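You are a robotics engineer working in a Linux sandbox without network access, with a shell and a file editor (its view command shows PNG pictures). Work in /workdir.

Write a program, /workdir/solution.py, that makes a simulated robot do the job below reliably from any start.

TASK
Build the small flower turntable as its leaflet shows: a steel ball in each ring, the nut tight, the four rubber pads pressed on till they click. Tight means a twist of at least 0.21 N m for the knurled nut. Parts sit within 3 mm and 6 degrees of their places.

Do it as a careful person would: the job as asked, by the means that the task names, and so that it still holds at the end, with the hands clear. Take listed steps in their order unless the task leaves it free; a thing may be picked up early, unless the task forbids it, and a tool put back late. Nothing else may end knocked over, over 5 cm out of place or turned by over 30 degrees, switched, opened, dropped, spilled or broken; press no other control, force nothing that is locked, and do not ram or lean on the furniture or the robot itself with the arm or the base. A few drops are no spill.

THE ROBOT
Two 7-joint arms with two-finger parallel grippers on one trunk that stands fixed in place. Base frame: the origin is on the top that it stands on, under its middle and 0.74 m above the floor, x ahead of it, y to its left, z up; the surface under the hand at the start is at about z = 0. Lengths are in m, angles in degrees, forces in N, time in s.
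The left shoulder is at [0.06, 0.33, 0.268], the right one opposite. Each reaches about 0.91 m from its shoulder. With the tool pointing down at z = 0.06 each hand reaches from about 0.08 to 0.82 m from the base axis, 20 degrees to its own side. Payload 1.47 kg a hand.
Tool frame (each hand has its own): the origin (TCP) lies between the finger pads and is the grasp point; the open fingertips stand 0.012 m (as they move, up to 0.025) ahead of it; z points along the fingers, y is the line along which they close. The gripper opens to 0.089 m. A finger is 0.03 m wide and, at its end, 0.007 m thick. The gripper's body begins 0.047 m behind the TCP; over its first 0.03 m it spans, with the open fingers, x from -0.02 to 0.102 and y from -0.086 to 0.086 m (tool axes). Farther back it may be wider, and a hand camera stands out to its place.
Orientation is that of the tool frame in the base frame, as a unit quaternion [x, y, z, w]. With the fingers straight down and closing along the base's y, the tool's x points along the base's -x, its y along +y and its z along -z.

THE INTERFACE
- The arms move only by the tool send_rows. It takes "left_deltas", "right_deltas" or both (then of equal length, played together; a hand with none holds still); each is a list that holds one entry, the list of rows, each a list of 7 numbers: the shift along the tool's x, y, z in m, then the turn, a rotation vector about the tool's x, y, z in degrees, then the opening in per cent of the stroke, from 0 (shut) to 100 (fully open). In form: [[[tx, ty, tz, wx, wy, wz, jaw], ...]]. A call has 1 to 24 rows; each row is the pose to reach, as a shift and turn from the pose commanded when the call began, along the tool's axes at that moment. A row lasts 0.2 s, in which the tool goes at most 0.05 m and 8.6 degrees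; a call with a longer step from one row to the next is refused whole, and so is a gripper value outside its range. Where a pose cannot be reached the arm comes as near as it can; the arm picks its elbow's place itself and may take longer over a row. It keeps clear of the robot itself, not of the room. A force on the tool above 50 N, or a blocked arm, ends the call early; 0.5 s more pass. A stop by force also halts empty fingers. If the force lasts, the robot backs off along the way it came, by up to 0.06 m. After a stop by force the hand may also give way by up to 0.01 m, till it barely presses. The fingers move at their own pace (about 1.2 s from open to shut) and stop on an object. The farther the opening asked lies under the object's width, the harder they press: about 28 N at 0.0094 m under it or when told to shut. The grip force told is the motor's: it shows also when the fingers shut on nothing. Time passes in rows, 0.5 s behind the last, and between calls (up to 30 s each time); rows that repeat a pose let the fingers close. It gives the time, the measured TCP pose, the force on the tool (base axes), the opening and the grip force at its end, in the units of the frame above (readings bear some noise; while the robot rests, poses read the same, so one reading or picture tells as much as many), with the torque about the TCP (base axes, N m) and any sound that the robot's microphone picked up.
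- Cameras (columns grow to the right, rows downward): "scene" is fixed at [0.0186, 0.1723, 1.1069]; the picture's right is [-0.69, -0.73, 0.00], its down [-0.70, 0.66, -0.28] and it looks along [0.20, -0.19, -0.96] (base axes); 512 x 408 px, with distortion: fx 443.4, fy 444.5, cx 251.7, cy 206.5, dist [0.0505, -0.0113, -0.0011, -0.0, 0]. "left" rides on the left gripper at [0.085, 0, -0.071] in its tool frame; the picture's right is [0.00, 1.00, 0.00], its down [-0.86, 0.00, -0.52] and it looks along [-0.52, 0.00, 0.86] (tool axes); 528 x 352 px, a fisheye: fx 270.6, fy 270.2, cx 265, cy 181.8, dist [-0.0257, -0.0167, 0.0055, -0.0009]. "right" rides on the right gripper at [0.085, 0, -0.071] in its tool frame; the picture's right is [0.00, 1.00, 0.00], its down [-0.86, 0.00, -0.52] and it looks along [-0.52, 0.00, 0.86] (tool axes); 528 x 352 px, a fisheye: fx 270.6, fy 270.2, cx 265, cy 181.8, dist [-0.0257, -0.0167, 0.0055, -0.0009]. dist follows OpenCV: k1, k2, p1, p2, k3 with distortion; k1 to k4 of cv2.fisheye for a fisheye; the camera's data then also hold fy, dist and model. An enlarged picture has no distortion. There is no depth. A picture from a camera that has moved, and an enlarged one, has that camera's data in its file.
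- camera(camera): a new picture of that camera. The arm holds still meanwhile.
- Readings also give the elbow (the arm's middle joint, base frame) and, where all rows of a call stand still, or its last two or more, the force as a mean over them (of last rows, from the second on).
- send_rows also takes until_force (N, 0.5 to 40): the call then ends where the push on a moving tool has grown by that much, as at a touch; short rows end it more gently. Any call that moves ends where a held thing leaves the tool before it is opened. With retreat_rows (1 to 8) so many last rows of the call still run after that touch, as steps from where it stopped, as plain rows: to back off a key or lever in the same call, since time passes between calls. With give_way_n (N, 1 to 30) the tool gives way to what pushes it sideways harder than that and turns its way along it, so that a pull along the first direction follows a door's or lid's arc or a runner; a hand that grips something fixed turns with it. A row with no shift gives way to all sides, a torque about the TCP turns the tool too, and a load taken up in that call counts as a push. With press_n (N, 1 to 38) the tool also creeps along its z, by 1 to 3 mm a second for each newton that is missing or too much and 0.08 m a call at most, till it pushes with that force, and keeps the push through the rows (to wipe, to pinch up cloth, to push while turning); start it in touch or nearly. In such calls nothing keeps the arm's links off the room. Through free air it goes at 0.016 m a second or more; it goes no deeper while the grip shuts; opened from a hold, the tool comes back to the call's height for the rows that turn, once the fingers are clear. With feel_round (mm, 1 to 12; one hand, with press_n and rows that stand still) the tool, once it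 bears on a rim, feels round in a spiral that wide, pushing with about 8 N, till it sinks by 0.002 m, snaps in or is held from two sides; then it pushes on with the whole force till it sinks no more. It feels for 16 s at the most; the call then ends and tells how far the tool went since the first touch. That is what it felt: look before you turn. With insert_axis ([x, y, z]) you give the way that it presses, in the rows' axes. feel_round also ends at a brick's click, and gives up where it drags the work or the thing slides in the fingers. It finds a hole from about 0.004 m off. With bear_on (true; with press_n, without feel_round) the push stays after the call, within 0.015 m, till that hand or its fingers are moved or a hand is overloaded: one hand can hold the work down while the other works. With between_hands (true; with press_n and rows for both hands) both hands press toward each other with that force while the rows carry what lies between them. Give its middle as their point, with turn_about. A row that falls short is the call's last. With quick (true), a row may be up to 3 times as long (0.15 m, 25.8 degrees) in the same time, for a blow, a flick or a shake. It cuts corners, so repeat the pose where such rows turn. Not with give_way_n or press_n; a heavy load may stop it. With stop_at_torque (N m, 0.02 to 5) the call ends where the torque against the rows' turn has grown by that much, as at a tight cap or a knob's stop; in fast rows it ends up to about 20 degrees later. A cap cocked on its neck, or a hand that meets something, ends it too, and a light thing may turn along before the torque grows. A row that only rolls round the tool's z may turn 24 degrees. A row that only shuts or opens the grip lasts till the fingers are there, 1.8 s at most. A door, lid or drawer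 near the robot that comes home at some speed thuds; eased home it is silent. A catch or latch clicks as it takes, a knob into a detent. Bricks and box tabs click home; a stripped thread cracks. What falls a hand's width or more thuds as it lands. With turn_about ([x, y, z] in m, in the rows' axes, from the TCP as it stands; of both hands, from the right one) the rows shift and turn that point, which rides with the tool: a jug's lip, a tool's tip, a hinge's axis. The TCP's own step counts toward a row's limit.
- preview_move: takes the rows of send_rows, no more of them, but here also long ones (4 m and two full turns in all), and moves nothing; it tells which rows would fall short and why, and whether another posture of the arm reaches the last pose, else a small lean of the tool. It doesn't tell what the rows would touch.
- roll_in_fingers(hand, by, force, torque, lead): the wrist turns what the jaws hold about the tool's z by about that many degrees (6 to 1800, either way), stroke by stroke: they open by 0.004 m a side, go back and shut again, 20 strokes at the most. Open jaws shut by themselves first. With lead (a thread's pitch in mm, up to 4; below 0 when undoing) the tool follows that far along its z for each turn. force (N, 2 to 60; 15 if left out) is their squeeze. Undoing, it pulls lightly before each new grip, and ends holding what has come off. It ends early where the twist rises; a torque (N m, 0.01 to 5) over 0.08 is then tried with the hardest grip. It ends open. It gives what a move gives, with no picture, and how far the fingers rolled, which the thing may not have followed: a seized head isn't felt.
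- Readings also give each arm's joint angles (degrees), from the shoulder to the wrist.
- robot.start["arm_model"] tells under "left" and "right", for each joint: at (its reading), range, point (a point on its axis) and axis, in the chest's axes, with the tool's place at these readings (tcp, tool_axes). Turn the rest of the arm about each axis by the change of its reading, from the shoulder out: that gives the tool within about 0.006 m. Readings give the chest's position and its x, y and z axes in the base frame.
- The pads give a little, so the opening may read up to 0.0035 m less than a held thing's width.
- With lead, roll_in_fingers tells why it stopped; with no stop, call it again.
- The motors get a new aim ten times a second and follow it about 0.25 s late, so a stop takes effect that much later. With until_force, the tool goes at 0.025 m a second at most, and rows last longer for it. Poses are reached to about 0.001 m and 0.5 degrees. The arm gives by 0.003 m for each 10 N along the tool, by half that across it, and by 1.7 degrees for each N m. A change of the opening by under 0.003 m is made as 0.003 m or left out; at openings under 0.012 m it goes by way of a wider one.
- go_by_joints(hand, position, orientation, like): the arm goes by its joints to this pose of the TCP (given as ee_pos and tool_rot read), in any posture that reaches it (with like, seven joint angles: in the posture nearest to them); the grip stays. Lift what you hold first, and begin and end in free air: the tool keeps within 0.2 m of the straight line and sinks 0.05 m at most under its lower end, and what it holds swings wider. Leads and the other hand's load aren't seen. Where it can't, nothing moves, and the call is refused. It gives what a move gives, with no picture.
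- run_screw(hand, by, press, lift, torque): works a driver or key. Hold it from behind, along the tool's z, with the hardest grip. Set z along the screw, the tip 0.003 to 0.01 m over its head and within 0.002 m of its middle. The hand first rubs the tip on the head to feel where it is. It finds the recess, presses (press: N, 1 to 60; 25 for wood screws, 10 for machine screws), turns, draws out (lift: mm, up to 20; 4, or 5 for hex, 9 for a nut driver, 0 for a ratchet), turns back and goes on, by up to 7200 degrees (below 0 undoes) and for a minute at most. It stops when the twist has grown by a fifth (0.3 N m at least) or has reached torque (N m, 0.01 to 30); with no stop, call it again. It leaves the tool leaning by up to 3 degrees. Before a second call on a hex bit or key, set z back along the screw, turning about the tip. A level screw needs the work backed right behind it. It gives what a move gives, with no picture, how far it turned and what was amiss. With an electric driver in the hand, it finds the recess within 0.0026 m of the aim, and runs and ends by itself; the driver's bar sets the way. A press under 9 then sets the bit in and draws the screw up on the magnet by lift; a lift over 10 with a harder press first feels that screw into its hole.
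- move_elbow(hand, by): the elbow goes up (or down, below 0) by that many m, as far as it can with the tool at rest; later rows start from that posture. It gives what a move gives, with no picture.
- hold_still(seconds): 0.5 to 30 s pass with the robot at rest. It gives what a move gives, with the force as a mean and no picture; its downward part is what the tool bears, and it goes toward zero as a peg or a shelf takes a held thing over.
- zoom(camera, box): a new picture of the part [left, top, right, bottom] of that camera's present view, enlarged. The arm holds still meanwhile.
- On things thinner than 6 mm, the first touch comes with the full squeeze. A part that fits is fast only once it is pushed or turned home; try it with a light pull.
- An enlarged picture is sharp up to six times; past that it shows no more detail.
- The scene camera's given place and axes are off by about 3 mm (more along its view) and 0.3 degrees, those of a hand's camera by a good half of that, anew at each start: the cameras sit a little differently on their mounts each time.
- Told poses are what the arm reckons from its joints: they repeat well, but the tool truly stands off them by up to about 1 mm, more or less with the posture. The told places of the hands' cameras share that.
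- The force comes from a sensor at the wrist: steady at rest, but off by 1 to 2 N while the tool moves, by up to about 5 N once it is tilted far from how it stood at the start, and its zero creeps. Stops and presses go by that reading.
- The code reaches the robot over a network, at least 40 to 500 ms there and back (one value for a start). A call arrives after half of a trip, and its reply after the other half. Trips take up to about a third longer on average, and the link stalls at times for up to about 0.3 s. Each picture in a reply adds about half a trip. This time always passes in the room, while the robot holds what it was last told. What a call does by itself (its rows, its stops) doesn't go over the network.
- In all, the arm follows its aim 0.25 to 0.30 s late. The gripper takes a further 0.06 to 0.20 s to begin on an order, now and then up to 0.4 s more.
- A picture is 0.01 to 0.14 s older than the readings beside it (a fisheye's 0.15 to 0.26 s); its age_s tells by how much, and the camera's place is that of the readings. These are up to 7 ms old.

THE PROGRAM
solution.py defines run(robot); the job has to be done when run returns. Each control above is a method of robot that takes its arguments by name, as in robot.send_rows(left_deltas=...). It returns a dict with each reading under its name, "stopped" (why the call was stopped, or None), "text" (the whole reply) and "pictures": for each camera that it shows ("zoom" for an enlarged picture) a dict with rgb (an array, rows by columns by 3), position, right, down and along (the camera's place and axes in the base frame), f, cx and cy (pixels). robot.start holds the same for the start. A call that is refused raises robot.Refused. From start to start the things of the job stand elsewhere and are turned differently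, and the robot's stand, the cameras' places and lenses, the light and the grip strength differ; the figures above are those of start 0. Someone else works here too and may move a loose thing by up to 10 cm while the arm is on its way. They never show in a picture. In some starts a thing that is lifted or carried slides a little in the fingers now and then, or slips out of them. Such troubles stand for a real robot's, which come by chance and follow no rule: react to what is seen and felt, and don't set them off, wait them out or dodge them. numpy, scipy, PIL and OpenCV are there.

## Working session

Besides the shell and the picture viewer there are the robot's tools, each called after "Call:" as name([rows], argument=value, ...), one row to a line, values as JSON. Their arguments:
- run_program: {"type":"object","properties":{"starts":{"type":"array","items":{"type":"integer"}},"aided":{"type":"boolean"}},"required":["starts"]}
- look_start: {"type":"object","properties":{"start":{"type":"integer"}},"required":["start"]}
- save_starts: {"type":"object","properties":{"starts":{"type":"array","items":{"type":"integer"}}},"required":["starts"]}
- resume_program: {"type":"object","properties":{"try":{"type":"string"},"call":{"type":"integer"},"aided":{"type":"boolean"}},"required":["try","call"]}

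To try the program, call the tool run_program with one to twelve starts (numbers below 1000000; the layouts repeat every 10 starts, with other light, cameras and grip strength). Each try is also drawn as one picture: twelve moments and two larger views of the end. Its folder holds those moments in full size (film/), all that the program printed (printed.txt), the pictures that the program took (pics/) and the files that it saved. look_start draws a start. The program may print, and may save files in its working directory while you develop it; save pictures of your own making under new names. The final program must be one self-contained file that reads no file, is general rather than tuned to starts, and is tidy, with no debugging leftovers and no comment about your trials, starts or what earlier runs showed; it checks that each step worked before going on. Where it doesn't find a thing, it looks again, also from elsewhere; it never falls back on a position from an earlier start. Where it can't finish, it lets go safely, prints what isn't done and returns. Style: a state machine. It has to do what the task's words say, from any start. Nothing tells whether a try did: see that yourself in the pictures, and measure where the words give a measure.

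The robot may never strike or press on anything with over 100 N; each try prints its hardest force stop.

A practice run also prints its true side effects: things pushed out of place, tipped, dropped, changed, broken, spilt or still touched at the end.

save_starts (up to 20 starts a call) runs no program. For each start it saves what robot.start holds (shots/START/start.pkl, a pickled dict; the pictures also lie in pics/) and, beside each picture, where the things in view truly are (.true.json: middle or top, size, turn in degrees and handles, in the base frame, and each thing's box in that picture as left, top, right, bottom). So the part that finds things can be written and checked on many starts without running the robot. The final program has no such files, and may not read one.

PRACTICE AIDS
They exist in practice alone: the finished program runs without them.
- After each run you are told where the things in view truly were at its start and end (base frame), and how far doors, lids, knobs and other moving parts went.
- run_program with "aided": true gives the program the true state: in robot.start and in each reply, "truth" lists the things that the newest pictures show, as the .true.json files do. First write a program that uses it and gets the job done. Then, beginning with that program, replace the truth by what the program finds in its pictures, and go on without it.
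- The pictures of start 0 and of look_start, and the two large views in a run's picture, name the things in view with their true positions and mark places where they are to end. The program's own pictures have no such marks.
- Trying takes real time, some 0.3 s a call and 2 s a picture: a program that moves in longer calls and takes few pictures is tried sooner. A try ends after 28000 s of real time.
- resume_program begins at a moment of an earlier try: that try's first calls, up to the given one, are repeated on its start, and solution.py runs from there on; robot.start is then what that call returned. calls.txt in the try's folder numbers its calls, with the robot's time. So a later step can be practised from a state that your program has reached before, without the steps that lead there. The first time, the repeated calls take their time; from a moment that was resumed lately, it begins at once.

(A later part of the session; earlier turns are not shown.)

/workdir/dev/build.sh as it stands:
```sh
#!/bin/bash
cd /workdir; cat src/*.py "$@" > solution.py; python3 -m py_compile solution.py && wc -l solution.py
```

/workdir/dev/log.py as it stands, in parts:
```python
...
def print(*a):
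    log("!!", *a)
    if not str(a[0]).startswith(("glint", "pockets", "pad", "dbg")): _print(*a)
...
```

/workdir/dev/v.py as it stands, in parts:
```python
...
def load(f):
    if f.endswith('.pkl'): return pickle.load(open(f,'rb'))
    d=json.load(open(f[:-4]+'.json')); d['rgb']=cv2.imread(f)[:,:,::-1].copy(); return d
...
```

```bash
cd /workdir; cut -c1-220 runs/055_start59/log.txt | head -90
```

```text
== survey pad t=0.0
   887.1 r send_ n=1  p=[ 300.  -329.5  519.6] gap=88.8 F=[-0.2, -0.3, -0.2] sw=-21 q4,7=[95, -96] out=0.398  
   888.1 r send_ n=1  p=[ 300.  -329.5  519.6] gap=88.8 F=[-0.2, -0.3, -0.3] sw=-21 q4,7=[95, -96] out=0.398  
   889.0 r go_by n=0  p=[ 300.  -329.5  519.6] gap=88.8 F=[-0.2, -0.1, -0.4] sw=-21 q4,7=[95, -96] out=0.398  
   891.0 l send_ n=1  p=[272.6 169.  139.6] gap=88.8 F=[-0.8, -0.1, 0.8] sw=-22 q4,7=[163, -95] out=0.428  
   893.4 l send_ n=8  p=[273.  169.8 419.7] gap=88.8 F=[-0.7, -0.1, 1.0] sw=-14 q4,7=[117, -93] out=0.430  
   894.9 l go_by n=0  p=[300.4 330.4 520.5] gap=88.8 F=[-0.9, -0.4, 1.0] sw=-21 q4,7=[95, -96] out=0.398  
   896.6 r go_by n=0  p=[320.  -67.8 352.9] gap=88.8 F=[-0.8, -0.1, 0.6] sw=-22 q4,7=[124, -66] out=0.420  
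   899.1 r go_by n=0  p=[ 320.1 -240.9  355.7] gap=88.8 F=[-0.3, -0.2, 0.2] sw=-20 q4,7=[131, -90] out=0.396  
   900.9 r go_by n=0  p=[ 320.5 -394.2  357.6] gap=88.8 F=[-0.5, -0.6, 0.1] sw=-23 q4,7=[129, -111] out=0.381  
   902.8 r go_by n=0  p=[ 300.3 -329.4  520.3] gap=88.8 F=[-0.5, -0.2, 0.0] sw=-28 q4,7=[95, -98] out=0.388  
   904.5 l go_by n=0  p=[320.1  68.8 352.7] gap=88.8 F=[-0.6, 0.1, 0.9] sw=-22 q4,7=[124, -66] out=0.420  
   906.4 l go_by n=0  p=[320.2 241.6 355.2] gap=88.8 F=[-0.8, 0.1, 0.8] sw=-21 q4,7=[132, -90] out=0.395  
   908.1 l go_by n=0  p=[320.  394.8 358.2] gap=88.8 F=[-0.8, 0.0, 1.4] sw=-23 q4,7=[128, -111] out=0.382  
   910.1 l go_by n=0  p=[300.3 330.  519.7] gap=88.8 F=[-1.0, 0.0, 1.3] sw=-28 q4,7=[95, -99] out=0.388  
     ball block [ 339. -324.    0.] 55
     pad [330. 198.   0.] 0
     pad [406.5 204.    0. ] 0
     pad [426.  343.5   0. ] 0
     pad [438. 279.   0.] 0
    walls [-0.54  0.66] 0.696
== calibrate pad t=910.1
== inspect pad t=910.1
   932.2 l send_ n=15  p=[245.8  70.6 210.8] gap=88.8 F=[-0.6, 0.2, 1.3] sw=-33 q4,7=[146, -119] out=0.414  
    fit#1 disc score 1.00 at [245.43  71.36  37.3 ] moved [-0.57 -0.64  0.49] yaw 30.7 tilt 0.0
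    fit#2 pad score 0.13 at [261.36 135.93  48.9 ] moved [-0.38  0.62  0.09] yaw 0.0 tilt 0.0
    fit#3 pad score 0.07 at [180.74  87.57  48.7 ] moved [-0.74 -0.09 -0.11] yaw 0.0 tilt 0.0
    fit#4 pad score 0.09 at [228.11   7.03  48.76] moved [-1.01 -0.37 -0.05] yaw 0.0 tilt 0.0
    fit#5 pad score 0.12 at [309.75  55.46  48.9 ] moved [0.36 0.4  0.09] yaw 0.0 tilt 0.0
== approach pad t=932.2
   936.0 l send_ n=10  p=[330.7 197.4  93.8] gap=36.0 F=[-0.7, 0.2, 1.2] sw=-52 q4,7=[160, -112] out=0.384  
    fit#6 pad score 1.00 at [329.2  199.26   2.6 ] moved [-0.8  -0.84  2.6 ] yaw 0.0 tilt 0.0
    fit#7 pad score 1.00 at [328.83 198.54  25.76] moved [-0.37 -0.72 -1.84] yaw 0.0 tilt 180.0
== approach pad t=936.0
   938.2 l go_by n=0  p=[330.5 197.4  93.8] gap=36.0 F=[-0.9, 0.3, 1.3] sw=-23 q4,7=[161, -105] out=0.415  
   943.8 l send_ n=24  p=[329.9 198.6 112.5] gap=36.0 F=[-1.0, 0.0, 1.2] sw=-67 q4,7=[147, -13] out=0.384  
   947.7 l send_ n=16  p=[329.9 199.4  96. ] gap=36.0 F=[-0.9, -0.1, 1.0] sw=-76 q4,7=[147, 26] out=0.396  
    fit#8 pad score 1.00 at [329.13 198.89  25.68] moved [0.3  0.35 0.68] yaw 0.0 tilt 180.0
    fit#9 pad score 0.95 at [328.56 198.55   2.47] moved [-0.58 -0.34  1.8 ] yaw 0.0 tilt 0.0
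== pick pad t=947.7
   949.5 l send_ n=3  p=[329.7 198.5  57.2] gap=36.0 F=[-1.1, 0.1, 1.1] sw=-78 q4,7=[149, 28] out=0.419  
   950.5 l send_ n=1  p=[329.8 198.6  57.1] gap=36.0 F=[-0.9, 0.0, 1.1] sw=-78 q4,7=[149, 28] out=0.418  
   954.5 l send_ n=17 {'until_force': 3.0} p=[330.3 199.6  28.3] gap=36.0 F=[-1.1, 0.3, 2.0] sw=-76 q4,7=[149, 31] out=0.437 stopped in row 17 (left hand): TOUCH; the commanded pose now lies on the row's line, as fa 
   955.5 l send_ n=1  p=[329.  199.4  36.8] gap=36.0 F=[-0.7, 0.0, 1.1] sw=-76 q4,7=[150, 30] out=0.431  
   957.0 l send_ n=1  p=[329.1 198.3  36.7] gap=22.1 F=[-0.9, -0.4, 1.2] sw=-76 q4,7=[150, 30] out=0.431  
   958.2 l send_ n=2  p=[329.7 198.6  53.4] gap=22.1 F=[-0.9, 0.2, 1.3] sw=-76 q4,7=[149, 29] out=0.420  
== set_down pad t=958.2
   965.2 l send_ n=24  p=[ 368.  -139.9   80.4] gap=22.1 F=[-1.2, 0.1, 1.1] sw=-71 q4,7=[129, 125] out=0.413  
   966.5 l send_ n=3  p=[ 368.5 -139.6   46.3] gap=22.1 F=[-1.0, 0.5, 1.0] sw=-65 q4,7=[128, 125] out=0.406  
   969.8 l send_ n=15 {'until_force': 3.0} p=[ 368.7 -139.6   26.2] gap=22.1 F=[-1.2, 0.7, 1.9] sw=-62 q4,7=[128, 125] out=0.405 stopped in row 13 (left hand): TOUCH; the commanded pose now lies on the row's line, as fa 
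   971.2 l send_ n=1  p=[ 368.7 -139.6   26.2] gap=36.0 F=[-1.1, 0.4, 1.0] sw=-62 q4,7=[128, 125] out=0.405  
   973.0 l send_ n=5  p=[ 368.5 -139.    75.9] gap=36.0 F=[-1.2, 0.5, 0.7] sw=-72 q4,7=[129, 124] out=0.414  
== inspect pad t=973.0
   975.0 l send_ n=6  p=[ 367.7 -139.1  239.8] gap=36.0 F=[-1.0, 0.6, 0.9] sw=-103 q4,7=[123, 127] out=0.412  
!! INSPECT: the left arm finds no way.
== recover pad t=975.0
== calibrate pad t=975.0
== inspect pad t=975.0
!! INSPECT: the left arm finds no way.
== recover pad t=975.0
== calibrate pad t=975.0
== inspect pad t=975.0
!! INSPECT: the left arm finds no way.
== recover pad t=975.0
== survey pad t=975.0
   979.2 l send_ n=9  p=[ 368.5 -138.3  340.1] gap=36.0 F=[-0.6, 0.4, 0.7] sw=-168 q4,7=[108, 159] out=0.390  
   985.1 l go_by n=0  p=[300.  330.5 519.7] gap=36.0 F=[-0.8, 0.3, 1.1] sw=-20 q4,7=[95, -96] out=0.400  
   986.8 l send_ n=1  p=[300.1 330.3 519.7] gap=88.8 F=[-0.6, 0.2, 1.2] sw=-20 q4,7=[95, -96] out=0.400  
   987.8 l send_ n=1  p=[300.1 330.3 519.7] gap=88.8 F=[-0.6, 0.2, 1.0] sw=-20 q4,7=[95, -96] out=0.400  
   988.8 l go_by n=0  p=[300.1 330.3 519.7] gap=88.8 F=[-0.6, 0.1, 1.1] sw=-20 q4,7=[95, -96] out=0.400  
   990.5 r send_ n=1  p=[ 300.5 -330.2  520.3] gap=88.8 F=[-0.3, -0.3, -0.2] sw=-28 q4,7=[95, -98] out=0.389  
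   991.5 r send_ n=1  p=[ 300.6 -330.2  520.2] gap=88.8 F=[-0.3, -0.5, -0.1] sw=-28 q4,7=[95, -98] out=0.389  
   992.5 r go_by n=0  p=[ 300.6 -330.1  520.3] gap=88.8 F=[-0.2, -0.5, -0.2] sw=-24 q4,7=[95, -97] out=0.394  
   994.2 r go_by n=0  p=[320.3 -68.2 352.9] gap=88.8 F=[-0.1, -0.2, 0.7] sw=-22 q4,7=[124, -66] out=0.420  
   996.1 r go_by n=0  p=[ 320.  -241.4  355.2] gap=88.8 F=[-0.6, -0.1, 0.3] sw=-20 q4,7=[132, -90] out=0.395  
   998.0 r go_by n=0  p=[ 320.1 -394.5  357.7] gap=88.8 F=[-0.2, -0.3, 0.3] sw=-23 q4,7=[129, -111] out=0.382  
   999.9 r go_by n=0  p=[ 300.1 -329.6  520.3] gap=88.8 F=[-0.3, -0.1, -0.2] sw=-27 q4,7=[95, -98] out=0.389  
  1001.6 l go_by n=0  p=[319.5  68.  353.1] gap=88.8 F=[-1.1, 0.0, 1.4] sw=-22 q4,7=[124, -66] out=0.420  
  1003.5 l go_by n=0  p=[319.9 241.4 354.8] gap=88.8 F=[-0.8, 0.1, 0.8] sw=-21 q4,7=[132, -90] out=0.395  
  1005.3 l go_by n=0  p=[319.4 394.7 357.5] gap=88.8 F=[-1.1, 0.2, 1.1] sw=-23 q4,7=[129, -112] out=0.380  
  1007.3 l go_by n=0  p=[300.5 330.5 520.2] gap=88.8 F=[-1.0, 0.4, 1.0] sw=-28 q4,7=[95, -99] out=0.388  
     ball block [ 339. -324.    0.] 55
     pad [427.5 342.    0. ] 0
     pad [406.5 204.    0. ] 0
     pad [438. 279.   0.] 0
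     pad [ 381.  -154.5    0. ] 0
    walls [-0.55  0.66] 0.698
== calibrate pad t=1007.3
== inspect pad t=1007.3
  1029.8 l send_ n=15  p=[244.7  70.  210.7] gap=88.8 F=[-0.9, 0.2, 1.1] sw=-33 q4,7=[146, -119] out=0.415  
```

```bash
cd /workdir; cat src/10_geometry.py src/40_terrain.py
```

```text
"""Builds the small flower turntable as its leaflet shows.

Order of work: bush, cage, eight balls, disc, washer, nut, four pads. Parts are found with the
hand cameras by fitting their outlines to enlarged pictures; heights are felt with the fingertips.
Lengths are in m, angles in degrees, forces in N.
"""
import heapq
import itertools
from contextlib import suppress
from dataclasses import dataclass, field, replace
from enum import Enum, auto
from functools import cached_property, lru_cache

import cv2
import numpy as np
from scipy.ndimage import gaussian_filter1d
from scipy.optimize import least_squares
from scipy.spatial.transform import Rotation

ORIGIN = np.zeros(3)
UP = np.array([0.0, 0.0, 1.0])
FINGERS_DOWN = np.diag([-1.0, 1.0, -1.0])


class Trouble(Exception):
    """One attempt at a step has gone wrong; the step may be tried again."""


# ---------------------------------------------------------------- geometry

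def vec(*values):
    return np.array(values, float)


def norm(v):
    return np.linalg.norm(v, axis=-1)


def unit(v):
    return v / np.maximum(norm(v), 1e-12)[..., None]


def turn(x=0.0, y=0.0, z=0.0):
    """The matrix of a rotation vector in degrees."""
    return cv2.Rodrigues(np.radians(vec(x, y, z)))[0]


def turn_vector(R):
    return Rotation.from_matrix(R).as_rotvec(degrees=True)


def bearing(v):
    return np.degrees(np.arctan2(v[1], v[0]))


def polar(radius, angle, z=0.0):
    return vec(radius * np.cos(np.radians(angle)), radius * np.sin(np.radians(angle)), z)


def wrap(angle, period=360.0):
    return (angle + period / 2) % period - period / 2


def swing(a, b):
    """The shortest rotation that takes the unit vector a to b."""
    axis = np.cross(a, b)
    if norm(axis) < 1e-9:
        return np.eye(3) if a @ b > 0 else turn(x=180)
    return turn(*unit(axis) * np.degrees(np.arctan2(norm(axis), a @ b)))


def tool_axes(yaw, lean=0.0):
    """Fingers down, camera towards the robot at yaw 0; a positive lean lowers the camera."""
    return turn(z=yaw) @ turn(y=-lean) @ FINGERS_DOWN


@dataclass
class Pose:
    p: np.ndarray
    R: np.ndarray = field(default_factory=lambda: np.eye(3))

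    def __matmul__(self, other):
        if isinstance(other, Pose):
            return Pose(self @ other.p, self.R @ other.R)
        return np.asarray(other) @ self.R.T + self.p

    def inv(self):
        return Pose(-self.p @ self.R, self.R.T)

    def shifted(self, shift):
        return Pose(self.p + shift, self.R)

    def at_height(self, z):
        return Pose(vec(*self.p[:2], z), self.R)

    @property
    def yaw(self):
        """The turn about the upright that is left when the tilt is taken out."""
        axis = self.R[:, 2]
        return bearing((swing(axis, UP if axis[2] > 0 else -UP) @ self.R)[:, 1]) - 90

    @property
    def tilt(self):
        return np.degrees(np.arccos(np.clip(self.R[2, 2], -1, 1)))


# ---------------------------------------------------------------- the hand's bulk and what is in its way

CAMERA = Pose(vec(0.085, 0, -0.071), turn(y=-31.2) @ turn(z=90))
STROKE = 0.089
POSTS = [(0.0, 0.0, 0.065), (0.06, 0.33, 0.077), (0.06, -0.33, 0.077)]      # the robot's own: x, y, radius
SILL = 0.05         # how far something may stand out from a wall


def fingertip(gap):
    """How far the fingertips stand ahead of the TCP at this opening."""
    return np.sqrt(0.055 ** 2 - (0.0355 - (STROKE - gap) / 2) ** 2) - 0.0305


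def finger_boxes(gap):
    """Boxes (low corner, high corner) round the fingers in the tool frame, the two ends first."""
    tip = fingertip(gap)
    steps = [(0.0075, tip - 0.012, tip), (0.014, tip - 0.03, tip - 0.012), (0.042, -0.047, tip - 0.03)]
    boxes = []
    for thickness, back, front in steps:
        boxes.append((vec(-0.015, gap / 2, back), vec(0.015, gap / 2 + thickness, front)))
        boxes.append((vec(-0.015, -gap / 2 - thickness, back), vec(0.015, -gap / 2, front)))
    return boxes


def box_surface(low, high, pitch):
    grid = np.stack(np.meshgrid(*(np.linspace(a, b, int((b - a) / pitch) + 2) for a, b in zip(low, high))), -1)
    return grid[(np.isclose(grid, low) | np.isclose(grid, high)).any(-1)]


@lru_cache(maxsize=None)
def hand_points(gap):
    """Points on the fingers and points on the rest of the hand and wrist, in the tool frame."""
    body = [((-0.02, -0.07, -0.077), (0.02, 0.07, -0.047), 0.008),
            ((0.02, -0.03, -0.1), (0.102, 0.03, -0.047), 0.008),
            ((-0.04, -0.06, -0.16), (0.04, 0.06, -0.077), 0.02),
            ((-0.05, -0.05, -0.33), (0.05, 0.05, -0.16), 0.03)]
    return (np.concatenate([box_surface(*box, 0.006) for box in finger_boxes(gap)]),
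            np.concatenate([box_surface(*box) for box in body]))


def finger_ends(gap):
    return np.concatenate([box_surface(*box, 0.004) for box in finger_boxes(gap)[:2]])


def lowest_finger(pose, gap):
    return (pose @ np.concatenate([corners(*box) for box in finger_boxes(gap)[:2]]))[:, 2].min()


@dataclass
class Room:
    heights: np.ndarray = 0.0
    walls: tuple = (-0.8, 0.8)      # the y of the right and of the left one
    front: float = 0.9              # the x of the wall ahead

    def leeway(self, points, *shoulders):
        """How far the points keep from the robot's posts, from these shoulders on them and from the walls."""
        gaps = [norm(points[:, :2] - (x, y)) - radius for x, y, radius in POSTS]
        gaps += [norm((points - shoulder)[:, :2]) - 0.12 * ramp(points[:, 2], -0.1, 0.22) for shoulder in shoulders]
        gaps += [points[:, 1] - self.walls[0] - SILL, self.walls[1] - SILL - points[:, 1]]
        return min(np.concatenate(gaps).min(), self.front - 0.02 - points[:, 0].max())


class Terrain:
    """The heights of whatever stands on the table, on a grid."""
    CELL = 0.002
    XS, YS = np.arange(-0.2, 0.9, CELL), np.arange(-0.8, 0.8, CELL)

    def __init__(self, things, room=Room()):
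        self.room = room
        heights = np.zeros((len(self.XS), len(self.YS)), np.float32)
        pieces = [thing.pose @ piece for thing in things for piece in thing.shape.pieces]
        pieces += [ring_points(0.065, 0.02, 32) + (x, y, 0) for x, y, _ in POSTS]
        for piece in sorted(pieces, key=lambda points: points[:, 2].max()):
            hull = cv2.convexHull(np.stack(self.cells(piece)[::-1], -1).astype(np.int32))
            cv2.fillConvexPoly(heights, hull, float(piece[:, 2].max()))
        self.widened = {0: np.maximum(heights, np.float32(room.heights))}

    def cells(self, points):
        return tuple(np.round((points[..., k] - axis[0]) / self.CELL).astype(int).clip(0, len(axis) - 1)
                     for k, axis in enumerate((self.XS, self.YS)))

    def heights(self, margin=0):
        """The grid with everything widened by margin."""
        if margin not in self.widened:
            size = 2 * round(margin / self.CELL) + 1
            brush = cv2.getStructuringElement(cv2.MORPH_ELLIPSE, (size, size))
            self.widened[margin] = cv2.dilate(self.widened[0], brush)
        return self.widened[margin]

    def under(self, points, margin=0):
        return self.heights(margin)[self.cells(points)]

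    def clearance(self, points, margin=0):
        return (points[:, 2] - self.under(points, margin)).min()

    def hidden(self, points, eye):
        """The share of the points that can't be seen from eye."""
        sights = np.linspace(points, eye, 60)[1:30]
        return (self.under(sights) > sights[..., 2] + 0.002).any(0).mean()

    def crowding(self, pose, gap, shoulder, give=0.0):
        """A price for the lack of room round the hand; the fingertips may reach give into what is under them."""
        fingers, body = (pose @ points for points in hand_points(round(gap, 3)))
        leeway = self.room.leeway(np.r_[fingers, body] + UP * 0.05, shoulder)
        for margin, price in ((0, np.inf), (0.002, 40), (0.004, 12), (0.008, 4), (0.014, 2), (0.024, 1)):
            if (leeway < max(2 * margin, 0.004) or self.clearance(fingers, margin) < -give
                    or self.clearance(body, margin) < margin / 2):
                return price
        return 0


def table_chroma(pictures):
    views = [picture.top_view(np.arange(0.12, 0.5, 0.005), np.arange(-0.42, 0.42, 0.005), 0.0) for picture in pictures]
    return np.median(np.concatenate([chroma(rgb[seen]) for rgb, seen in views]), 0)


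def map_room(pictures, things):
    """Where the table ends, a wall is taken to stand. What stands before the wall ahead leans as the leaflet does."""
    table = Terrain(things).heights(0.02) > 0
    for picture in pictures:
        rgb, seen = picture.top_view(Terrain.XS, Terrain.YS, 0.0)
        table |= seen & (colour_map("table", cv2.blur(rgb, (3, 3)), picture.table) > 0.5)
    table = cv2.morphologyEx(table.astype(np.uint8), cv2.MORPH_OPEN, np.ones((5, 5), np.uint8))
    table = cv2.morphologyEx(table, cv2.MORPH_CLOSE, np.ones((25, 25), np.uint8))
    beyond = np.logical_or.accumulate((table == 0) & (Terrain.XS[:, None] > 0.2))
    heights = (1.6 * Terrain.CELL * np.cumsum(beyond, 0)).clip(0, 0.3)
    beside = beyond[np.searchsorted(Terrain.XS, 0.3)] & (abs(Terrain.YS) > 0.42)
    heights[:, beside] = 0.04
    edges = Terrain.YS[beside]
    walls = edges[edges < 0].max(initial=-0.8), edges[edges > 0].min(initial=0.8)
    return Room(heights, walls, Terrain.XS[0] + Terrain.CELL * np.quantile((~beyond[:, ~beside]).sum(0), 0.65))
```

```bash
cd /workdir; dev/build.sh; awk 'length>120' solution.py | wc -l; grep -n -i -E "start [0-9]|trial|debug|truth|open\(|pickle|TODO" solution.py | head; md5sum solution.py; python3 -m pyflakes solution.py 2>&1 | head
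```

```text
1901 solution.py
0
a28fab2b4fc8cac7f2ed98a84eb7daa4  solution.py
python3.13: No module named pyflakes
```

Call:
run_program(starts=[80,81,82,83,84,85,86,87,88,89])

```text
start 80: the program ran to its end; ended at 929 s after 459 calls; force stops 0; side effects: none; picture: runs/056_start80/film.png
truly, at the start (base frame, m): green spindle base middle [0.258, 0.118, 0.035], turned -81.0 degrees; brass bush middle [0.428, 0.004, 0.015], turned -106.0 degrees; ball cage middle [0.259, -0.103, 0.005], turned -79.0 degrees; steel ball middle [0.149, -0.256, 0.019], turned -95.0 degrees; steel ball middle [0.191, -0.26, 0.019], turned -95.0 degrees; steel ball middle [0.233, -0.263, 0.019], turned -95.0 degrees; steel ball middle [0.275, -0.267, 0.019], turned -95.0 degrees; steel ball middle [0.146, -0.298, 0.019], turned -95.0 degrees; steel ball middle [0.188, -0.302, 0.019], turned -95.0 degrees; steel ball middle [0.229, -0.305, 0.019], turned -95.0 degrees; steel ball middle [0.271, -0.309, 0.019], turned -95.0 degrees; plywood disc middle [0.265, 0.382, 0.012], turned -100.0 degrees; thick washer middle [0.422, -0.065, 0.004], turned -100.0 degrees; knurled nut middle [0.429, -0.149, 0.006], turned -58.0 degrees; rubber pad middle [0.402, 0.201, 0.013], turned -77.0 degrees; rubber pad middle [0.446, 0.329, 0.013], turned -95.0 degrees
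truly, at the end (base frame, m): green spindle base middle [0.257, 0.119, 0.035], turned -80.0 degrees; brass bush middle [0.257, 0.119, 0.035], turned 165.0 degrees; ball cage middle [0.257, 0.119, 0.025], turned -61.0 degrees; plywood disc middle [0.256, 0.118, 0.047], turned -60.0 degrees; thick washer middle [0.257, 0.119, 0.053], turned -92.0 degrees; knurled nut middle [0.257, 0.119, 0.063], turned -23.0 degrees; rubber pad middle [0.273, 0.182, 0.061], turned -47.0 degrees; rubber pad middle [0.319, 0.101, 0.061], turned -143.0 degrees; rubber pad middle [0.192, 0.136, 0.061], turned -151.0 degrees; rubber pad middle [0.238, 0.055, 0.061], turned -149.0 degrees; potted bay middle [0.294, -0.497, 0.253], turned 0.0 degrees; bay pot middle [0.3, -0.509, 0.138], turned 0.0 degrees
The turntable is built.

start 81: the program ran to its end; ended at 991 s after 489 calls; force stops 0; side effects: none; picture: runs/056_start81/film.png
truly, at the start (base frame, m): green spindle base middle [0.243, 0.013, 0.035], turned -86.0 degrees; brass bush middle [0.4, -0.14, 0.015], turned -107.0 degrees; ball cage middle [0.204, -0.203, 0.005], turned -87.0 degrees; steel ball middle [0.243, -0.326, 0.019], turned -118.0 degrees; steel ball middle [0.281, -0.346, 0.019], turned -118.0 degrees; steel ball middle [0.318, -0.365, 0.019], turned -118.0 degrees; steel ball middle [0.355, -0.384, 0.019], turned -118.0 degrees; steel ball middle [0.224, -0.363, 0.019], turned -118.0 degrees; steel ball middle [0.261, -0.383, 0.019], turned -118.0 degrees; steel ball middle [0.298, -0.402, 0.019], turned -118.0 degrees; steel ball middle [0.336, -0.422, 0.019], turned -118.0 degrees; plywood disc middle [0.23, 0.264, 0.012], turned -93.0 degrees; thick washer middle [0.329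, -0.164, 0.004], turned -106.0 degrees; knurled nut middle [0.437, -0.228, 0.006], turned -65.0 degrees; rubber pad middle [0.385, 0.173, 0.013], turned -68.0 degrees; rubber pad middle [0.402, 0.236, 0.013], turned -91.0 degrees
truly, at the end (base frame, m): green spindle base middle [0.243, 0.012, 0.035], turned -85.0 degrees; ball cage middle [0.243, 0.013, 0.025], turned -73.0 degrees; plywood disc middle [0.242, 0.013, 0.047], turned -72.0 degrees; thick washer middle [0.243, 0.013, 0.053], turned -75.0 degrees; knurled nut middle [0.243, 0.012, 0.063], turned 64.0 degrees; rubber pad middle [0.184, 0.043, 0.061], turned -82.0 degrees; rubber pad middle [0.212, -0.046, 0.061], turned -103.0 degrees; rubber pad middle [0.272, 0.072, 0.061], turned -119.0 degrees; rubber pad middle [0.301, -0.017, 0.061], turned -160.0 degrees; potted bay middle [0.294, -0.597, 0.253], turned 0.0 degrees
SLIDE: the fingers didn't close on the disc.
The disc isn't where it was; looking for it.
The turntable is built.

start 82: the program ran to its end; ended at 949 s after 437 calls; force stops 0; side effects: none; picture: runs/056_start82/film.png
truly, at the start (base frame, m): green spindle base middle [0.311, -0.052, 0.035], turned -88.0 degrees; brass bush middle [0.478, -0.138, 0.015], turned -96.0 degrees; ball cage middle [0.3, -0.25, 0.005], turned -86.0 degrees; steel ball middle [0.295, -0.376, 0.019], turned -130.0 degrees; steel ball middle [0.327, -0.402, 0.019], turned -130.0 degrees; steel ball middle [0.36, -0.429, 0.019], turned -130.0 degrees; steel ball middle [0.392, -0.456, 0.019], turned -130.0 degrees; steel ball middle [0.268, -0.408, 0.019], turned -130.0 degrees; steel ball middle [0.3, -0.435, 0.019], turned -130.0 degrees; steel ball middle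 [0.333, -0.462, 0.019], turned -130.0 degrees; steel ball middle [0.365, -0.488, 0.019], turned -130.0 degrees; plywood disc middle [0.301, 0.227, 0.012], turned -104.0 degrees; thick washer middle [0.478, -0.179, 0.004], turned -91.0 degrees; knurled nut middle [0.482, -0.303, 0.006], turned -106.0 degrees; rubber pad middle [0.464, 0.024, 0.013], turned -112.0 degrees; rubber pad middle [0.48, 0.189, 0.013], turned -91.0 degrees
truly, at the end (base frame, m): green spindle base middle [0.311, -0.052, 0.035], turned -87.0 degrees; ball cage middle [0.312, -0.051, 0.025], turned -59.0 degrees; plywood disc middle [0.311, -0.051, 0.047], turned -61.0 degrees; thick washer middle [0.311, -0.051, 0.053], turned -67.0 degrees; knurled nut middle [0.311, -0.052, 0.063], turned -88.0 degrees; rubber pad middle [0.248, -0.033, 0.061], turned -129.0 degrees; rubber pad middle [0.293, -0.114, 0.061], turned -137.0 degrees; rubber pad middle [0.375, -0.069, 0.061], turned -148.0 degrees; rubber pad middle [0.329, 0.013, 0.061], turned -119.0 degrees; potted bay middle [0.344, -0.647, 0.253], turned 0.0 degrees
The turntable is built.

start 83: the program ran to its end; ended at 1051 s after 445 calls; force stops 0; side effects: none; picture: runs/056_start83/film.png
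truly, at the start (base frame, m): green spindle base middle [0.244, 0.066, 0.035], turned -98.0 degrees; brass bush middle [0.389, -0.062, 0.015], turned -69.0 degrees; ball cage middle [0.159, -0.139, 0.005], turned -82.0 degrees; steel ball middle [0.209, -0.354, 0.019], turned -61.0 degrees; steel ball middle [0.245, -0.334, 0.019], turned -61.0 degrees; steel ball middle [0.282, -0.313, 0.019], turned -61.0 degrees; steel ball middle [0.319, -0.293, 0.019], turned -61.0 degrees; steel ball middle [0.229, -0.391, 0.019], turned -61.0 degrees; steel ball middle [0.266, -0.371, 0.019], turned -61.0 degrees; steel ball middle [0.302, -0.35, 0.019], turned -61.0 degrees; steel ball middle [0.339, -0.33, 0.019], turned -61.0 degrees; plywood disc middle [0.234, 0.31, 0.012], turned -85.0 degrees; thick washer middle [0.329, -0.2, 0.004], turned -79.0 degrees; knurled nut middle [0.383, -0.193, 0.006], turned -65.0 degrees; rubber pad middle [0.454, 0.203, 0.013], turned -66.0 degrees; rubber pad middle [0.379, 0.225, 0.013], turned -126.0 degrees
truly, at the end (base frame, m): green spindle base middle [0.243, 0.066, 0.035], turned -98.0 degrees; brass bush middle [0.244, 0.066, 0.035], turned 61.0 degrees; ball cage middle [0.245, 0.067, 0.025], turned -74.0 degrees; plywood disc middle [0.245, 0.067, 0.047], turned -74.0 degrees; thick washer middle [0.244, 0.066, 0.053], turned -33.0 degrees; knurled nut middle [0.243, 0.066, 0.063], turned -49.0 degrees; rubber pad middle [0.302, 0.035, 0.061], turned -76.0 degrees; rubber pad middle [0.212, 0.01, 0.061], turned -154.0 degrees; rubber pad middle [0.277, 0.125, 0.061], turned -145.0 degrees; rubber pad middle [0.187, 0.1, 0.061], turned -106.0 degrees; potted bay middle [0.294, -0.547, 0.253], turned 0.0 degrees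; bay pot middle [0.3, -0.558, 0.138], turned 0.0 degrees
The turntable is built.

start 84: the program ran to its end; ended at 1014 s after 465 calls; force stops 0; side effects: none; picture: runs/056_start84/film.png
truly, at the start (base frame, m): green spindle base middle [0.372, -0.048, 0.035], turned -85.0 degrees; brass bush middle [0.415, -0.186, 0.015], turned -83.0 degrees; ball cage middle [0.31, -0.25, 0.005], turned -90.0 degrees; steel ball middle [0.184, -0.368, 0.019], turned -93.0 degrees; steel ball middle [0.226, -0.37, 0.019], turned -93.0 degrees; steel ball middle [0.268, -0.372, 0.019], turned -93.0 degrees; steel ball middle [0.31, -0.374, 0.019], turned -93.0 degrees; steel ball middle [0.182, -0.41, 0.019], turned -93.0 degrees; steel ball middle [0.224, -0.412, 0.019], turned -93.0 degrees; steel ball middle [0.266, -0.414, 0.019], turned -93.0 degrees; steel ball middle [0.308, -0.416, 0.019], turned -93.0 degrees; plywood disc middle [0.268, 0.209, 0.012], turned -85.0 degrees; thick washer middle [0.445, -0.231, 0.004], turned -74.0 degrees; knurled nut middle [0.45, -0.287, 0.006], turned -112.0 degrees; rubber pad middle [0.423, 0.135, 0.013], turned -79.0 degrees; rubber pad middle [0.415, 0.199, 0.013], turned -103.0 degrees
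truly, at the end (base frame, m): green spindle base middle [0.371, -0.049, 0.035], turned -86.0 degrees; ball cage middle [0.372, -0.049, 0.025], turned -75.0 degrees; plywood disc middle [0.371, -0.05, 0.047], turned -74.0 degrees; thick washer middle [0.371, -0.049, 0.053], turned -46.0 degrees; knurled nut middle [0.371, -0.049, 0.063], turned -97.0 degrees; rubber pad middle [0.404, 0.008, 0.061], turned -95.0 degrees; rubber pad middle [0.429, -0.082, 0.061], turned -148.0 degrees; rubber pad middle [0.314, -0.017, 0.061], turned -113.0 degrees; rubber pad middle [0.339, -0.107, 0.061], turned -106.0 degrees; potted bay middle [0.344, -0.647, 0.253], turned 0.0 degrees
PICK: the fingers didn't get down beside the cage.
The cage isn't where it was; looking for it.
The turntable is built.

start 85: the program ran to its end; ended at 919 s after 454 calls; force stops 0; side effects: none; picture: runs/056_start85/film.png
truly, at the start (base frame, m): green spindle base middle [0.367, -0.041, 0.035], turned -81.0 degrees; brass bush middle [0.458, -0.18, 0.015], turned -90.0 degrees; ball cage middle [0.237, -0.248, 0.005], turned -84.0 degrees; steel ball middle [0.315, -0.386, 0.019], turned -90.0 degrees; steel ball middle [0.357, -0.386, 0.019], turned -90.0 degrees; steel ball middle [0.399, -0.385, 0.019], turned -90.0 degrees; steel ball middle [0.441, -0.385, 0.019], turned -90.0 degrees; steel ball middle [0.315, -0.428, 0.019], turned -90.0 degrees; steel ball middle [0.357, -0.428, 0.019], turned -90.0 degrees; steel ball middle [0.399, -0.427, 0.019], turned -90.0 degrees; steel ball middle [0.441, -0.427, 0.019], turned -90.0 degrees; plywood disc middle [0.314, 0.212, 0.012], turned -83.0 degrees; thick washer middle [0.381, -0.292, 0.004],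 turned -98.0 degrees; knurled nut middle [0.501, -0.287, 0.006], turned -99.0 degrees; rubber pad middle [0.459, 0.106, 0.013], turned -95.0 degrees; rubber pad middle [0.457, 0.177, 0.013], turned -77.0 degrees
truly, at the end (base frame, m): green spindle base middle [0.366, -0.041, 0.035], turned -81.0 degrees; ball cage middle [0.367, -0.041, 0.025], turned -60.0 degrees; plywood disc middle [0.366, -0.04, 0.047], turned -62.0 degrees; thick washer middle [0.366, -0.041, 0.053], turned -73.0 degrees; knurled nut middle [0.366, -0.041, 0.063], turned -124.0 degrees; rubber pad middle [0.43, -0.06, 0.061], turned -108.0 degrees; rubber pad middle [0.303, -0.021, 0.061], turned -107.0 degrees; rubber pad middle [0.347, -0.104, 0.061], turned -131.0 degrees; rubber pad middle [0.386, 0.023, 0.061], turned -150.0 degrees; potted bay middle [0.349, -0.647, 0.253], turned -5.0 degrees
The bush isn't where it was; looking for it.
The turntable is built.

start 86: the program ran to its end; ended at 1034 s after 440 calls; force stops 0; side effects: none; picture: runs/056_start86/film.png
truly, at the start (base frame, m): green spindle base middle [0.289, -0.042, 0.035], turned -91.0 degrees; brass bush middle [0.431, -0.156, 0.015], turned -82.0 degrees; ball cage middle [0.289, -0.255, 0.005], turned -87.0 degrees; steel ball middle [0.259, -0.452, 0.019], turned -56.0 degrees; steel ball middle [0.294, -0.429, 0.019], turned -56.0 degrees; steel ball middle [0.329, -0.406, 0.019], turned -56.0 degrees; steel ball middle [0.364, -0.383, 0.019], turned -56.0 degrees; steel ball middle [0.282, -0.487, 0.019], turned -56.0 degrees; steel ball middle [0.317, -0.464, 0.019], turned -56.0 degrees; steel ball middle [0.352, -0.441, 0.019], turned -56.0 degrees; steel ball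 middle [0.387, -0.418, 0.019], turned -56.0 degrees; plywood disc middle [0.275, 0.192, 0.012], turned -73.0 degrees; thick washer middle [0.417, -0.215, 0.004], turned -75.0 degrees; knurled nut middle [0.462, -0.284, 0.006], turned -75.0 degrees; rubber pad middle [0.459, 0.096, 0.013], turned -51.0 degrees; rubber pad middle [0.521, 0.179, 0.013], turned -65.0 degrees
truly, at the end (base frame, m): green spindle base middle [0.289, -0.042, 0.035], turned -91.0 degrees; ball cage middle [0.29, -0.042, 0.025], turned -62.0 degrees; plywood disc middle [0.29, -0.043, 0.047], turned -63.0 degrees; thick washer middle [0.289, -0.042, 0.053], turned -47.0 degrees; knurled nut middle [0.289, -0.042, 0.063], turned -88.0 degrees; rubber pad middle [0.31, 0.02, 0.061], turned -70.0 degrees; rubber pad middle [0.27, -0.106, 0.061], turned -117.0 degrees; rubber pad middle [0.353, -0.063, 0.061], turned -136.0 degrees; rubber pad middle [0.227, -0.023, 0.061], turned -164.0 degrees; potted bay middle [0.344, -0.647, 0.253], turned 0.0 degrees
The turntable is built.

start 87: the program ran to its end; ended at 980 s after 457 calls; force stops 0; side effects: none; picture: runs/056_start87/film.png
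truly, at the start (base frame, m): green spindle base middle [0.337, -0.051, 0.035], turned -89.0 degrees; brass bush middle [0.464, -0.084, 0.015], turned -116.0 degrees; ball cage middle [0.213, -0.251, 0.005], turned -99.0 degrees; steel ball middle [0.247, -0.383, 0.019], turned -101.0 degrees; steel ball middle [0.288, -0.391, 0.019], turned -101.0 degrees; steel ball middle [0.33, -0.4, 0.019], turned -101.0 degrees; steel ball middle [0.371, -0.408, 0.019], turned -101.0 degrees; steel ball middle [0.239, -0.424, 0.019], turned -101.0 degrees; steel ball middle [0.28, -0.433, 0.019], turned -101.0 degrees; steel ball middle [0.321, -0.441, 0.019], turned -101.0 degrees; steel ball middle [0.362, -0.449, 0.019], turned -101.0 degrees; plywood disc middle [0.3, 0.204, 0.012], turned -88.0 degrees; thick washer middle [0.397, -0.199, 0.004], turned -105.0 degrees; knurled nut middle [0.441, -0.323, 0.006], turned -121.0 degrees; rubber pad middle [0.472, 0.057, 0.013], turned -100.0 degrees; rubber pad middle [0.454, 0.188, 0.013], turned -128.0 degrees
truly, at the end (base frame, m): green spindle base middle [0.336, -0.051, 0.035], turned -89.0 degrees; brass bush middle [0.336, -0.051, 0.034], turned -68.0 degrees; ball cage middle [0.336, -0.051, 0.025], turned -68.0 degrees; plywood disc middle [0.335, -0.052, 0.047], turned -70.0 degrees; thick washer middle [0.336, -0.05, 0.053], turned -85.0 degrees; knurled nut middle [0.336, -0.051, 0.063], turned -98.0 degrees; rubber pad middle [0.395, -0.079, 0.061], turned -90.0 degrees; rubber pad middle [0.308, -0.112, 0.061], turned -135.0 degrees; rubber pad middle [0.363, 0.008, 0.061], turned -152.0 degrees; rubber pad middle [0.275, -0.024, 0.061], turned -179.0 degrees; potted bay middle [0.344, -0.647, 0.253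], turned 0.0 degrees
The turntable is built.

start 88: the program ran to its end; ended at 1013 s after 457 calls; force stops 0; side effects: none; picture: runs/056_start88/film.png
truly, at the start (base frame, m): green spindle base middle [0.24, 0.13, 0.035], turned -93.0 degrees; brass bush middle [0.428, -0.002, 0.015], turned -87.0 degrees; ball cage middle [0.228, -0.09, 0.005], turned -86.0 degrees; steel ball middle [0.254, -0.252, 0.019], turned -74.0 degrees; steel ball middle [0.294, -0.24, 0.019], turned -74.0 degrees; steel ball middle [0.334, -0.229, 0.019], turned -74.0 degrees; steel ball middle [0.374, -0.217, 0.019], turned -74.0 degrees; steel ball middle [0.265, -0.293, 0.019], turned -74.0 degrees; steel ball middle [0.306, -0.281, 0.019], turned -74.0 degrees; steel ball middle [0.346, -0.269, 0.019], turned -74.0 degrees; steel ball middle [0.386, -0.257, 0.019], turned -74.0 degrees; plywood disc middle [0.28, 0.356, 0.012], turned -93.0 degrees; thick washer middle [0.347, -0.052, 0.004], turned -115.0 degrees; knurled nut middle [0.41, -0.131, 0.006], turned -94.0 degrees; rubber pad middle [0.389, 0.207, 0.013], turned -98.0 degrees; rubber pad middle [0.428, 0.328, 0.013], turned -76.0 degrees
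truly, at the end (base frame, m): green spindle base middle [0.208, 0.1, 0.035], turned -89.0 degrees; brass bush middle [0.208, 0.1, 0.034], turned -82.0 degrees; ball cage middle [0.208, 0.1, 0.025], turned -74.0 degrees; plywood disc middle [0.207, 0.101, 0.047], turned -27.0 degrees; thick washer middle [0.207, 0.1, 0.053], turned -86.0 degrees; knurled nut middle [0.208, 0.1, 0.063], turned -72.0 degrees; rubber pad middle [0.187, 0.163, 0.061], turned -143.0 degrees; rubber pad middle [0.27, 0.121, 0.061], turned -120.0 degrees; rubber pad middle [0.227, 0.038, 0.061], turned -180.0 degrees; rubber pad middle [0.144, 0.081, 0.061], turned -153.0 degrees; potted bay middle [0.294, -0.497, 0.253], turned 0.0 degrees; bay pot middle [0.3, -0.508, 0.138], turned 0.0 degrees
CALIBRATE: the turntable has been moved.
The turntable is built.

start 89: the program ran to its end; ended at 865 s after 438 calls; force stops 0; side effects: none; picture: runs/056_start89/film.png
truly, at the start (base frame, m): green spindle base middle [0.247, 0.072, 0.035], turned -91.0 degrees; brass bush middle [0.385, -0.069, 0.015], turned -122.0 degrees; ball cage middle [0.149, -0.12, 0.005], turned -96.0 degrees; steel ball middle [0.306, -0.273, 0.019], turned -127.0 degrees; steel ball middle [0.34, -0.298, 0.019], turned -127.0 degrees; steel ball middle [0.373, -0.323, 0.019], turned -127.0 degrees; steel ball middle [0.407, -0.348, 0.019], turned -127.0 degrees; steel ball middle [0.281, -0.306, 0.019], turned -127.0 degrees; steel ball middle [0.315, -0.332, 0.019], turned -127.0 degrees; steel ball middle [0.348, -0.357, 0.019], turned -127.0 degrees; steel ball middle [0.382, -0.382, 0.019], turned -127.0 degrees; plywood disc middle [0.248, 0.289, 0.012], turned -93.0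 degrees; thick washer middle [0.339, -0.114, 0.004], turned -80.0 degrees; knurled nut middle [0.428, -0.181, 0.006], turned -93.0 degrees; rubber pad middle [0.408, 0.205, 0.013], turned -67.0 degrees; rubber pad middle [0.439, 0.28, 0.013], turned -116.0 degrees
truly, at the end (base frame, m): green spindle base middle [0.247, 0.072, 0.035], turned -91.0 degrees; brass bush middle [0.247, 0.072, 0.035], turned 14.0 degrees; ball cage middle [0.247, 0.072, 0.025], turned -102.0 degrees; plywood disc middle [0.247, 0.073, 0.047], turned -55.0 degrees; thick washer middle [0.247, 0.072, 0.053], turned -48.0 degrees; knurled nut middle [0.247, 0.072, 0.063], turned -60.0 degrees; rubber pad middle [0.182, 0.084, 0.061], turned -83.0 degrees; rubber pad middle [0.312, 0.061, 0.061], turned -151.0 degrees; rubber pad middle [0.235, 0.008, 0.061], turned -161.0 degrees; rubber pad middle [0.259, 0.138, 0.061], turned -147.0 degrees; potted bay middle [0.294, -0.547, 0.253], turned 0.0 degrees; bay pot middle [0.3, -0.558, 0.138], turned 0.0 degrees
The turntable is built.
```

View /workdir/runs/056_start85/film.png

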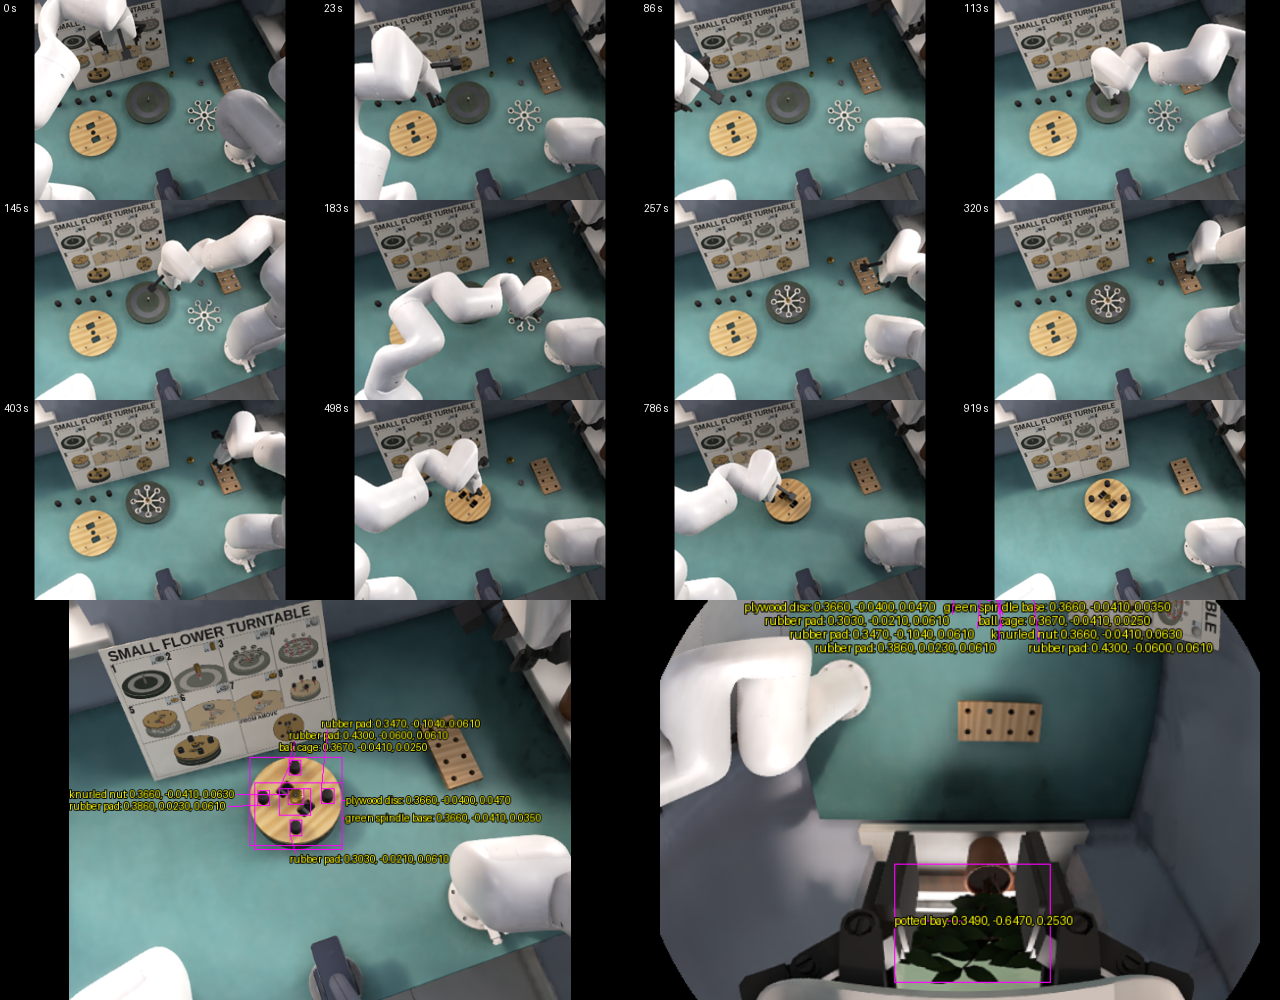

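```bash
cd /workdir; cp solution.py /workdir/dev/final_a28f.py; head -30 runs/056_start85/calls.txt | cut -c1-260; cat dev/log.py
```

```text
1 0.8 s send_rows
2 2.1 s send_rows
3 3.5 s send_rows
4 5.2 s send_rows
5 6.1 s send_rows
6 11.1 s go_by_joints
7 12.0 s send_rows
8 13.1 s send_rows
9 15.0 s go_by_joints
10 16.5 s go_by_joints
11 16.6 s camera
12 18.2 s go_by_joints
13 18.3 s camera
14 19.8 s go_by_joints
15 19.9 s camera
16 21.5 s go_by_joints
17 23.1 s go_by_joints
18 23.2 s camera
19 25.4 s go_by_joints
20 25.5 s camera
21 26.8 s go_by_joints
22 26.9 s camera
23 29.3 s go_by_joints
24 55.6 s send_rows
25 56.7 s hold_still
26 56.8 s zoom
27 58.6 s send_rows
28 63.5 s send_rows
29 65.4 s send_rows
30 67.0 s send_rows


# ---- development log
import time as _time
np.set_printoptions(precision=2, suppress=True, linewidth=200)
_LOG = open("log.txt", "w"); _N = [0]; _T = [0.0]; _print = print
def log(*a): _print(*a, file=_LOG, flush=True)
def print(*a):
    log("!!", *a)
    if not str(a[0]).startswith(("glint", "pockets", "pad", "dbg")): _print(*a)
_fit = fit
def fit(shape, pose, pictures, *a, **k):
    f = _fit(shape, pose, pictures, *a, **k); _N[0] += 1
    log(f"    fit#{_N[0]} {shape.name} score {f.score:.2f} at {f.pose.p*1000} moved {(f.pose.p-pose.p)*1000} yaw {f.pose.yaw:.1f} tilt {f.pose.tilt:.1f}" + (f" mount {f.mount.p*1000} {turn_vector(f.mount.R)}" if norm(f.mount.p) else ""))
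    pic = pictures[-1]; im = pic.rgb[:, :, ::-1].astype("u1").copy()
    placed = pic.camera @ f.mount.inv() @ pic.camera.inv() @ f.pose
    pts, px, ac, found = pic.find_edges(shape, placed, 0.0005)
    for (u, v), ok in zip(pic.project(placed @ pts), found):
        cv2.circle(im, (int(u*16), int(v*16)), 16, (0, 255, 0) if ok else (0, 0, 255), -1, cv2.LINE_AA, 4)
    cv2.imwrite(f"f{_N[0]:03d}_{shape.name[:6].replace(' ','')}.jpg", im)
    return f
_call = Arm.call
def _logged(self, control, **k):
    r = _call(self, control, **k)
    if "time" in r:
        _T[0] = r["time"]; s = self.side; rows = k.get(s + "_deltas", [[]])[0]
        opts = {a: b for a, b in k.items() if a in ("until_force", "press_n", "feel_round", "by", "torque")}
        log(f"  {r['time']:6.1f} {s[0]} {control[:5]} n={len(rows)} {opts or ''} p={vec(*r[s+'_ee_pos'])*1000} gap={r[s+'_finger_gap']*1000:.1f} F={r[s+'_ft_force']} sw={r[s+'_joint angles'][0]-r[s+'_joint angles'][2]:.0f} q4,7={[round(r[s+'_joint angles'][i]) for i in (3,6)]} out={self.joints.outreach(vec(*r[s+'_joint angles'])):.3f} {(r['stopped'] or '').replace('the force on the tool changed by as much as was asked','TOUCH')[:90]} {r.get('heard') or ''}")
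    return r
Arm.call = _logged
def _wrap(name):
    f = getattr(Job, name)
    def g(self):
        log(f"== {name} {self.kind.name} t={_T[0]}")
        out = f(self)
        if name == "survey":
            for t in self.loose: t.shape is not BALL and log("    ", t.shape.name, t.pose.p*1000, round(t.pose.yaw))
            cv2.imwrite("terrain.png", (np.sqrt(self.terrain().heights()/0.35)*255).astype("u1")[::-1, ::-1])
            import pickle; pickle.dump(dict(centre=self.centre, heights=self.room.heights, walls=self.room.walls, front=self.room.front, loose=[(t.shape.name, t.pose.p, t.pose.R) for t in self.loose if t.shape is not BALL]), open(f"survey{_T[0]:.0f}.pkl", "wb")); log("    walls", vec(*self.room.walls), self.room.front)
        return out
    setattr(Job, name, g)
for _s in State:
    if hasattr(Job, _s.name.lower()): _wrap(_s.name.lower())

_glint = glint
def glint(picture, pose):
    g = _glint(picture, pose); log(f"    glint {g:.2f} at {pose.p*1000}"); return g
```

Call:
save_starts(starts=[85,70,72])

```text
shots/85: start.pkl, pics/000_scene.true.json, pics/000_right.true.json, pics/000_left.true.json
shots/70: start.pkl, pics/000_scene.true.json, pics/000_right.true.json, pics/000_left.true.json
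shots/72: start.pkl, pics/000_scene.true.json, pics/000_right.true.json, pics/000_left.true.json
```

```bash
cd /workdir; sleep 5; python3 - <<'E'
import pickle, json, glob
for s in (85,70,72):
    d=pickle.load(open(f'shots/{s}/start.pkl','rb'))
    print(s,{k:d[k] for k in d if k.startswith(('right_ee','right_tool','right_joint','right_elbow','left_ee'))})
    for f in glob.glob(f'shots/{s}/pics/*.true.json'):
        t=json.load(open(f))
        t=t if isinstance(t,list) else t.get('things',t)
        for x in t:
            if 'bay' in str(x): print('   ',f.split('/')[-1],x)
E
```

```text
85 {'left_ee_pos': [0.4631, 0.0088, 0.3441], 'right_ee_pos': [0.1823, -0.5968, 0.3747], 'right_tool_rot': [-0.001, 1.0, 0.001, 0.0], 'right_joint angles': [-90.2, -36.7, 16.1, 123.6, 9.6, 92.1, 103.1], 'right_elbow': [0.0751, -0.195, 0.5331]}
70 {'left_ee_pos': [0.4193, 0.1958, 0.2927], 'right_ee_pos': [0.3427, -0.1892, 0.3483], 'right_tool_rot': [0.0, 1.0, 0.0, 0.0], 'right_joint angles': [21.3, -31.4, 3.7, 126.0, 1.9, 85.4, -155.7], 'right_elbow': [-0.042, -0.366, 0.545]}
72 {'left_ee_pos': [0.4625, -0.0053, 0.3288], 'right_ee_pos': [0.1785, -0.599, 0.3679], 'right_tool_rot': [0.0, 1.0, 0.0, -0.001], 'right_joint angles': [-75.1, -35.2, 6.0, 125.0, 3.4, 90.0, 109.8], 'right_elbow': [0.0329, -0.2069, 0.5381]}
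```

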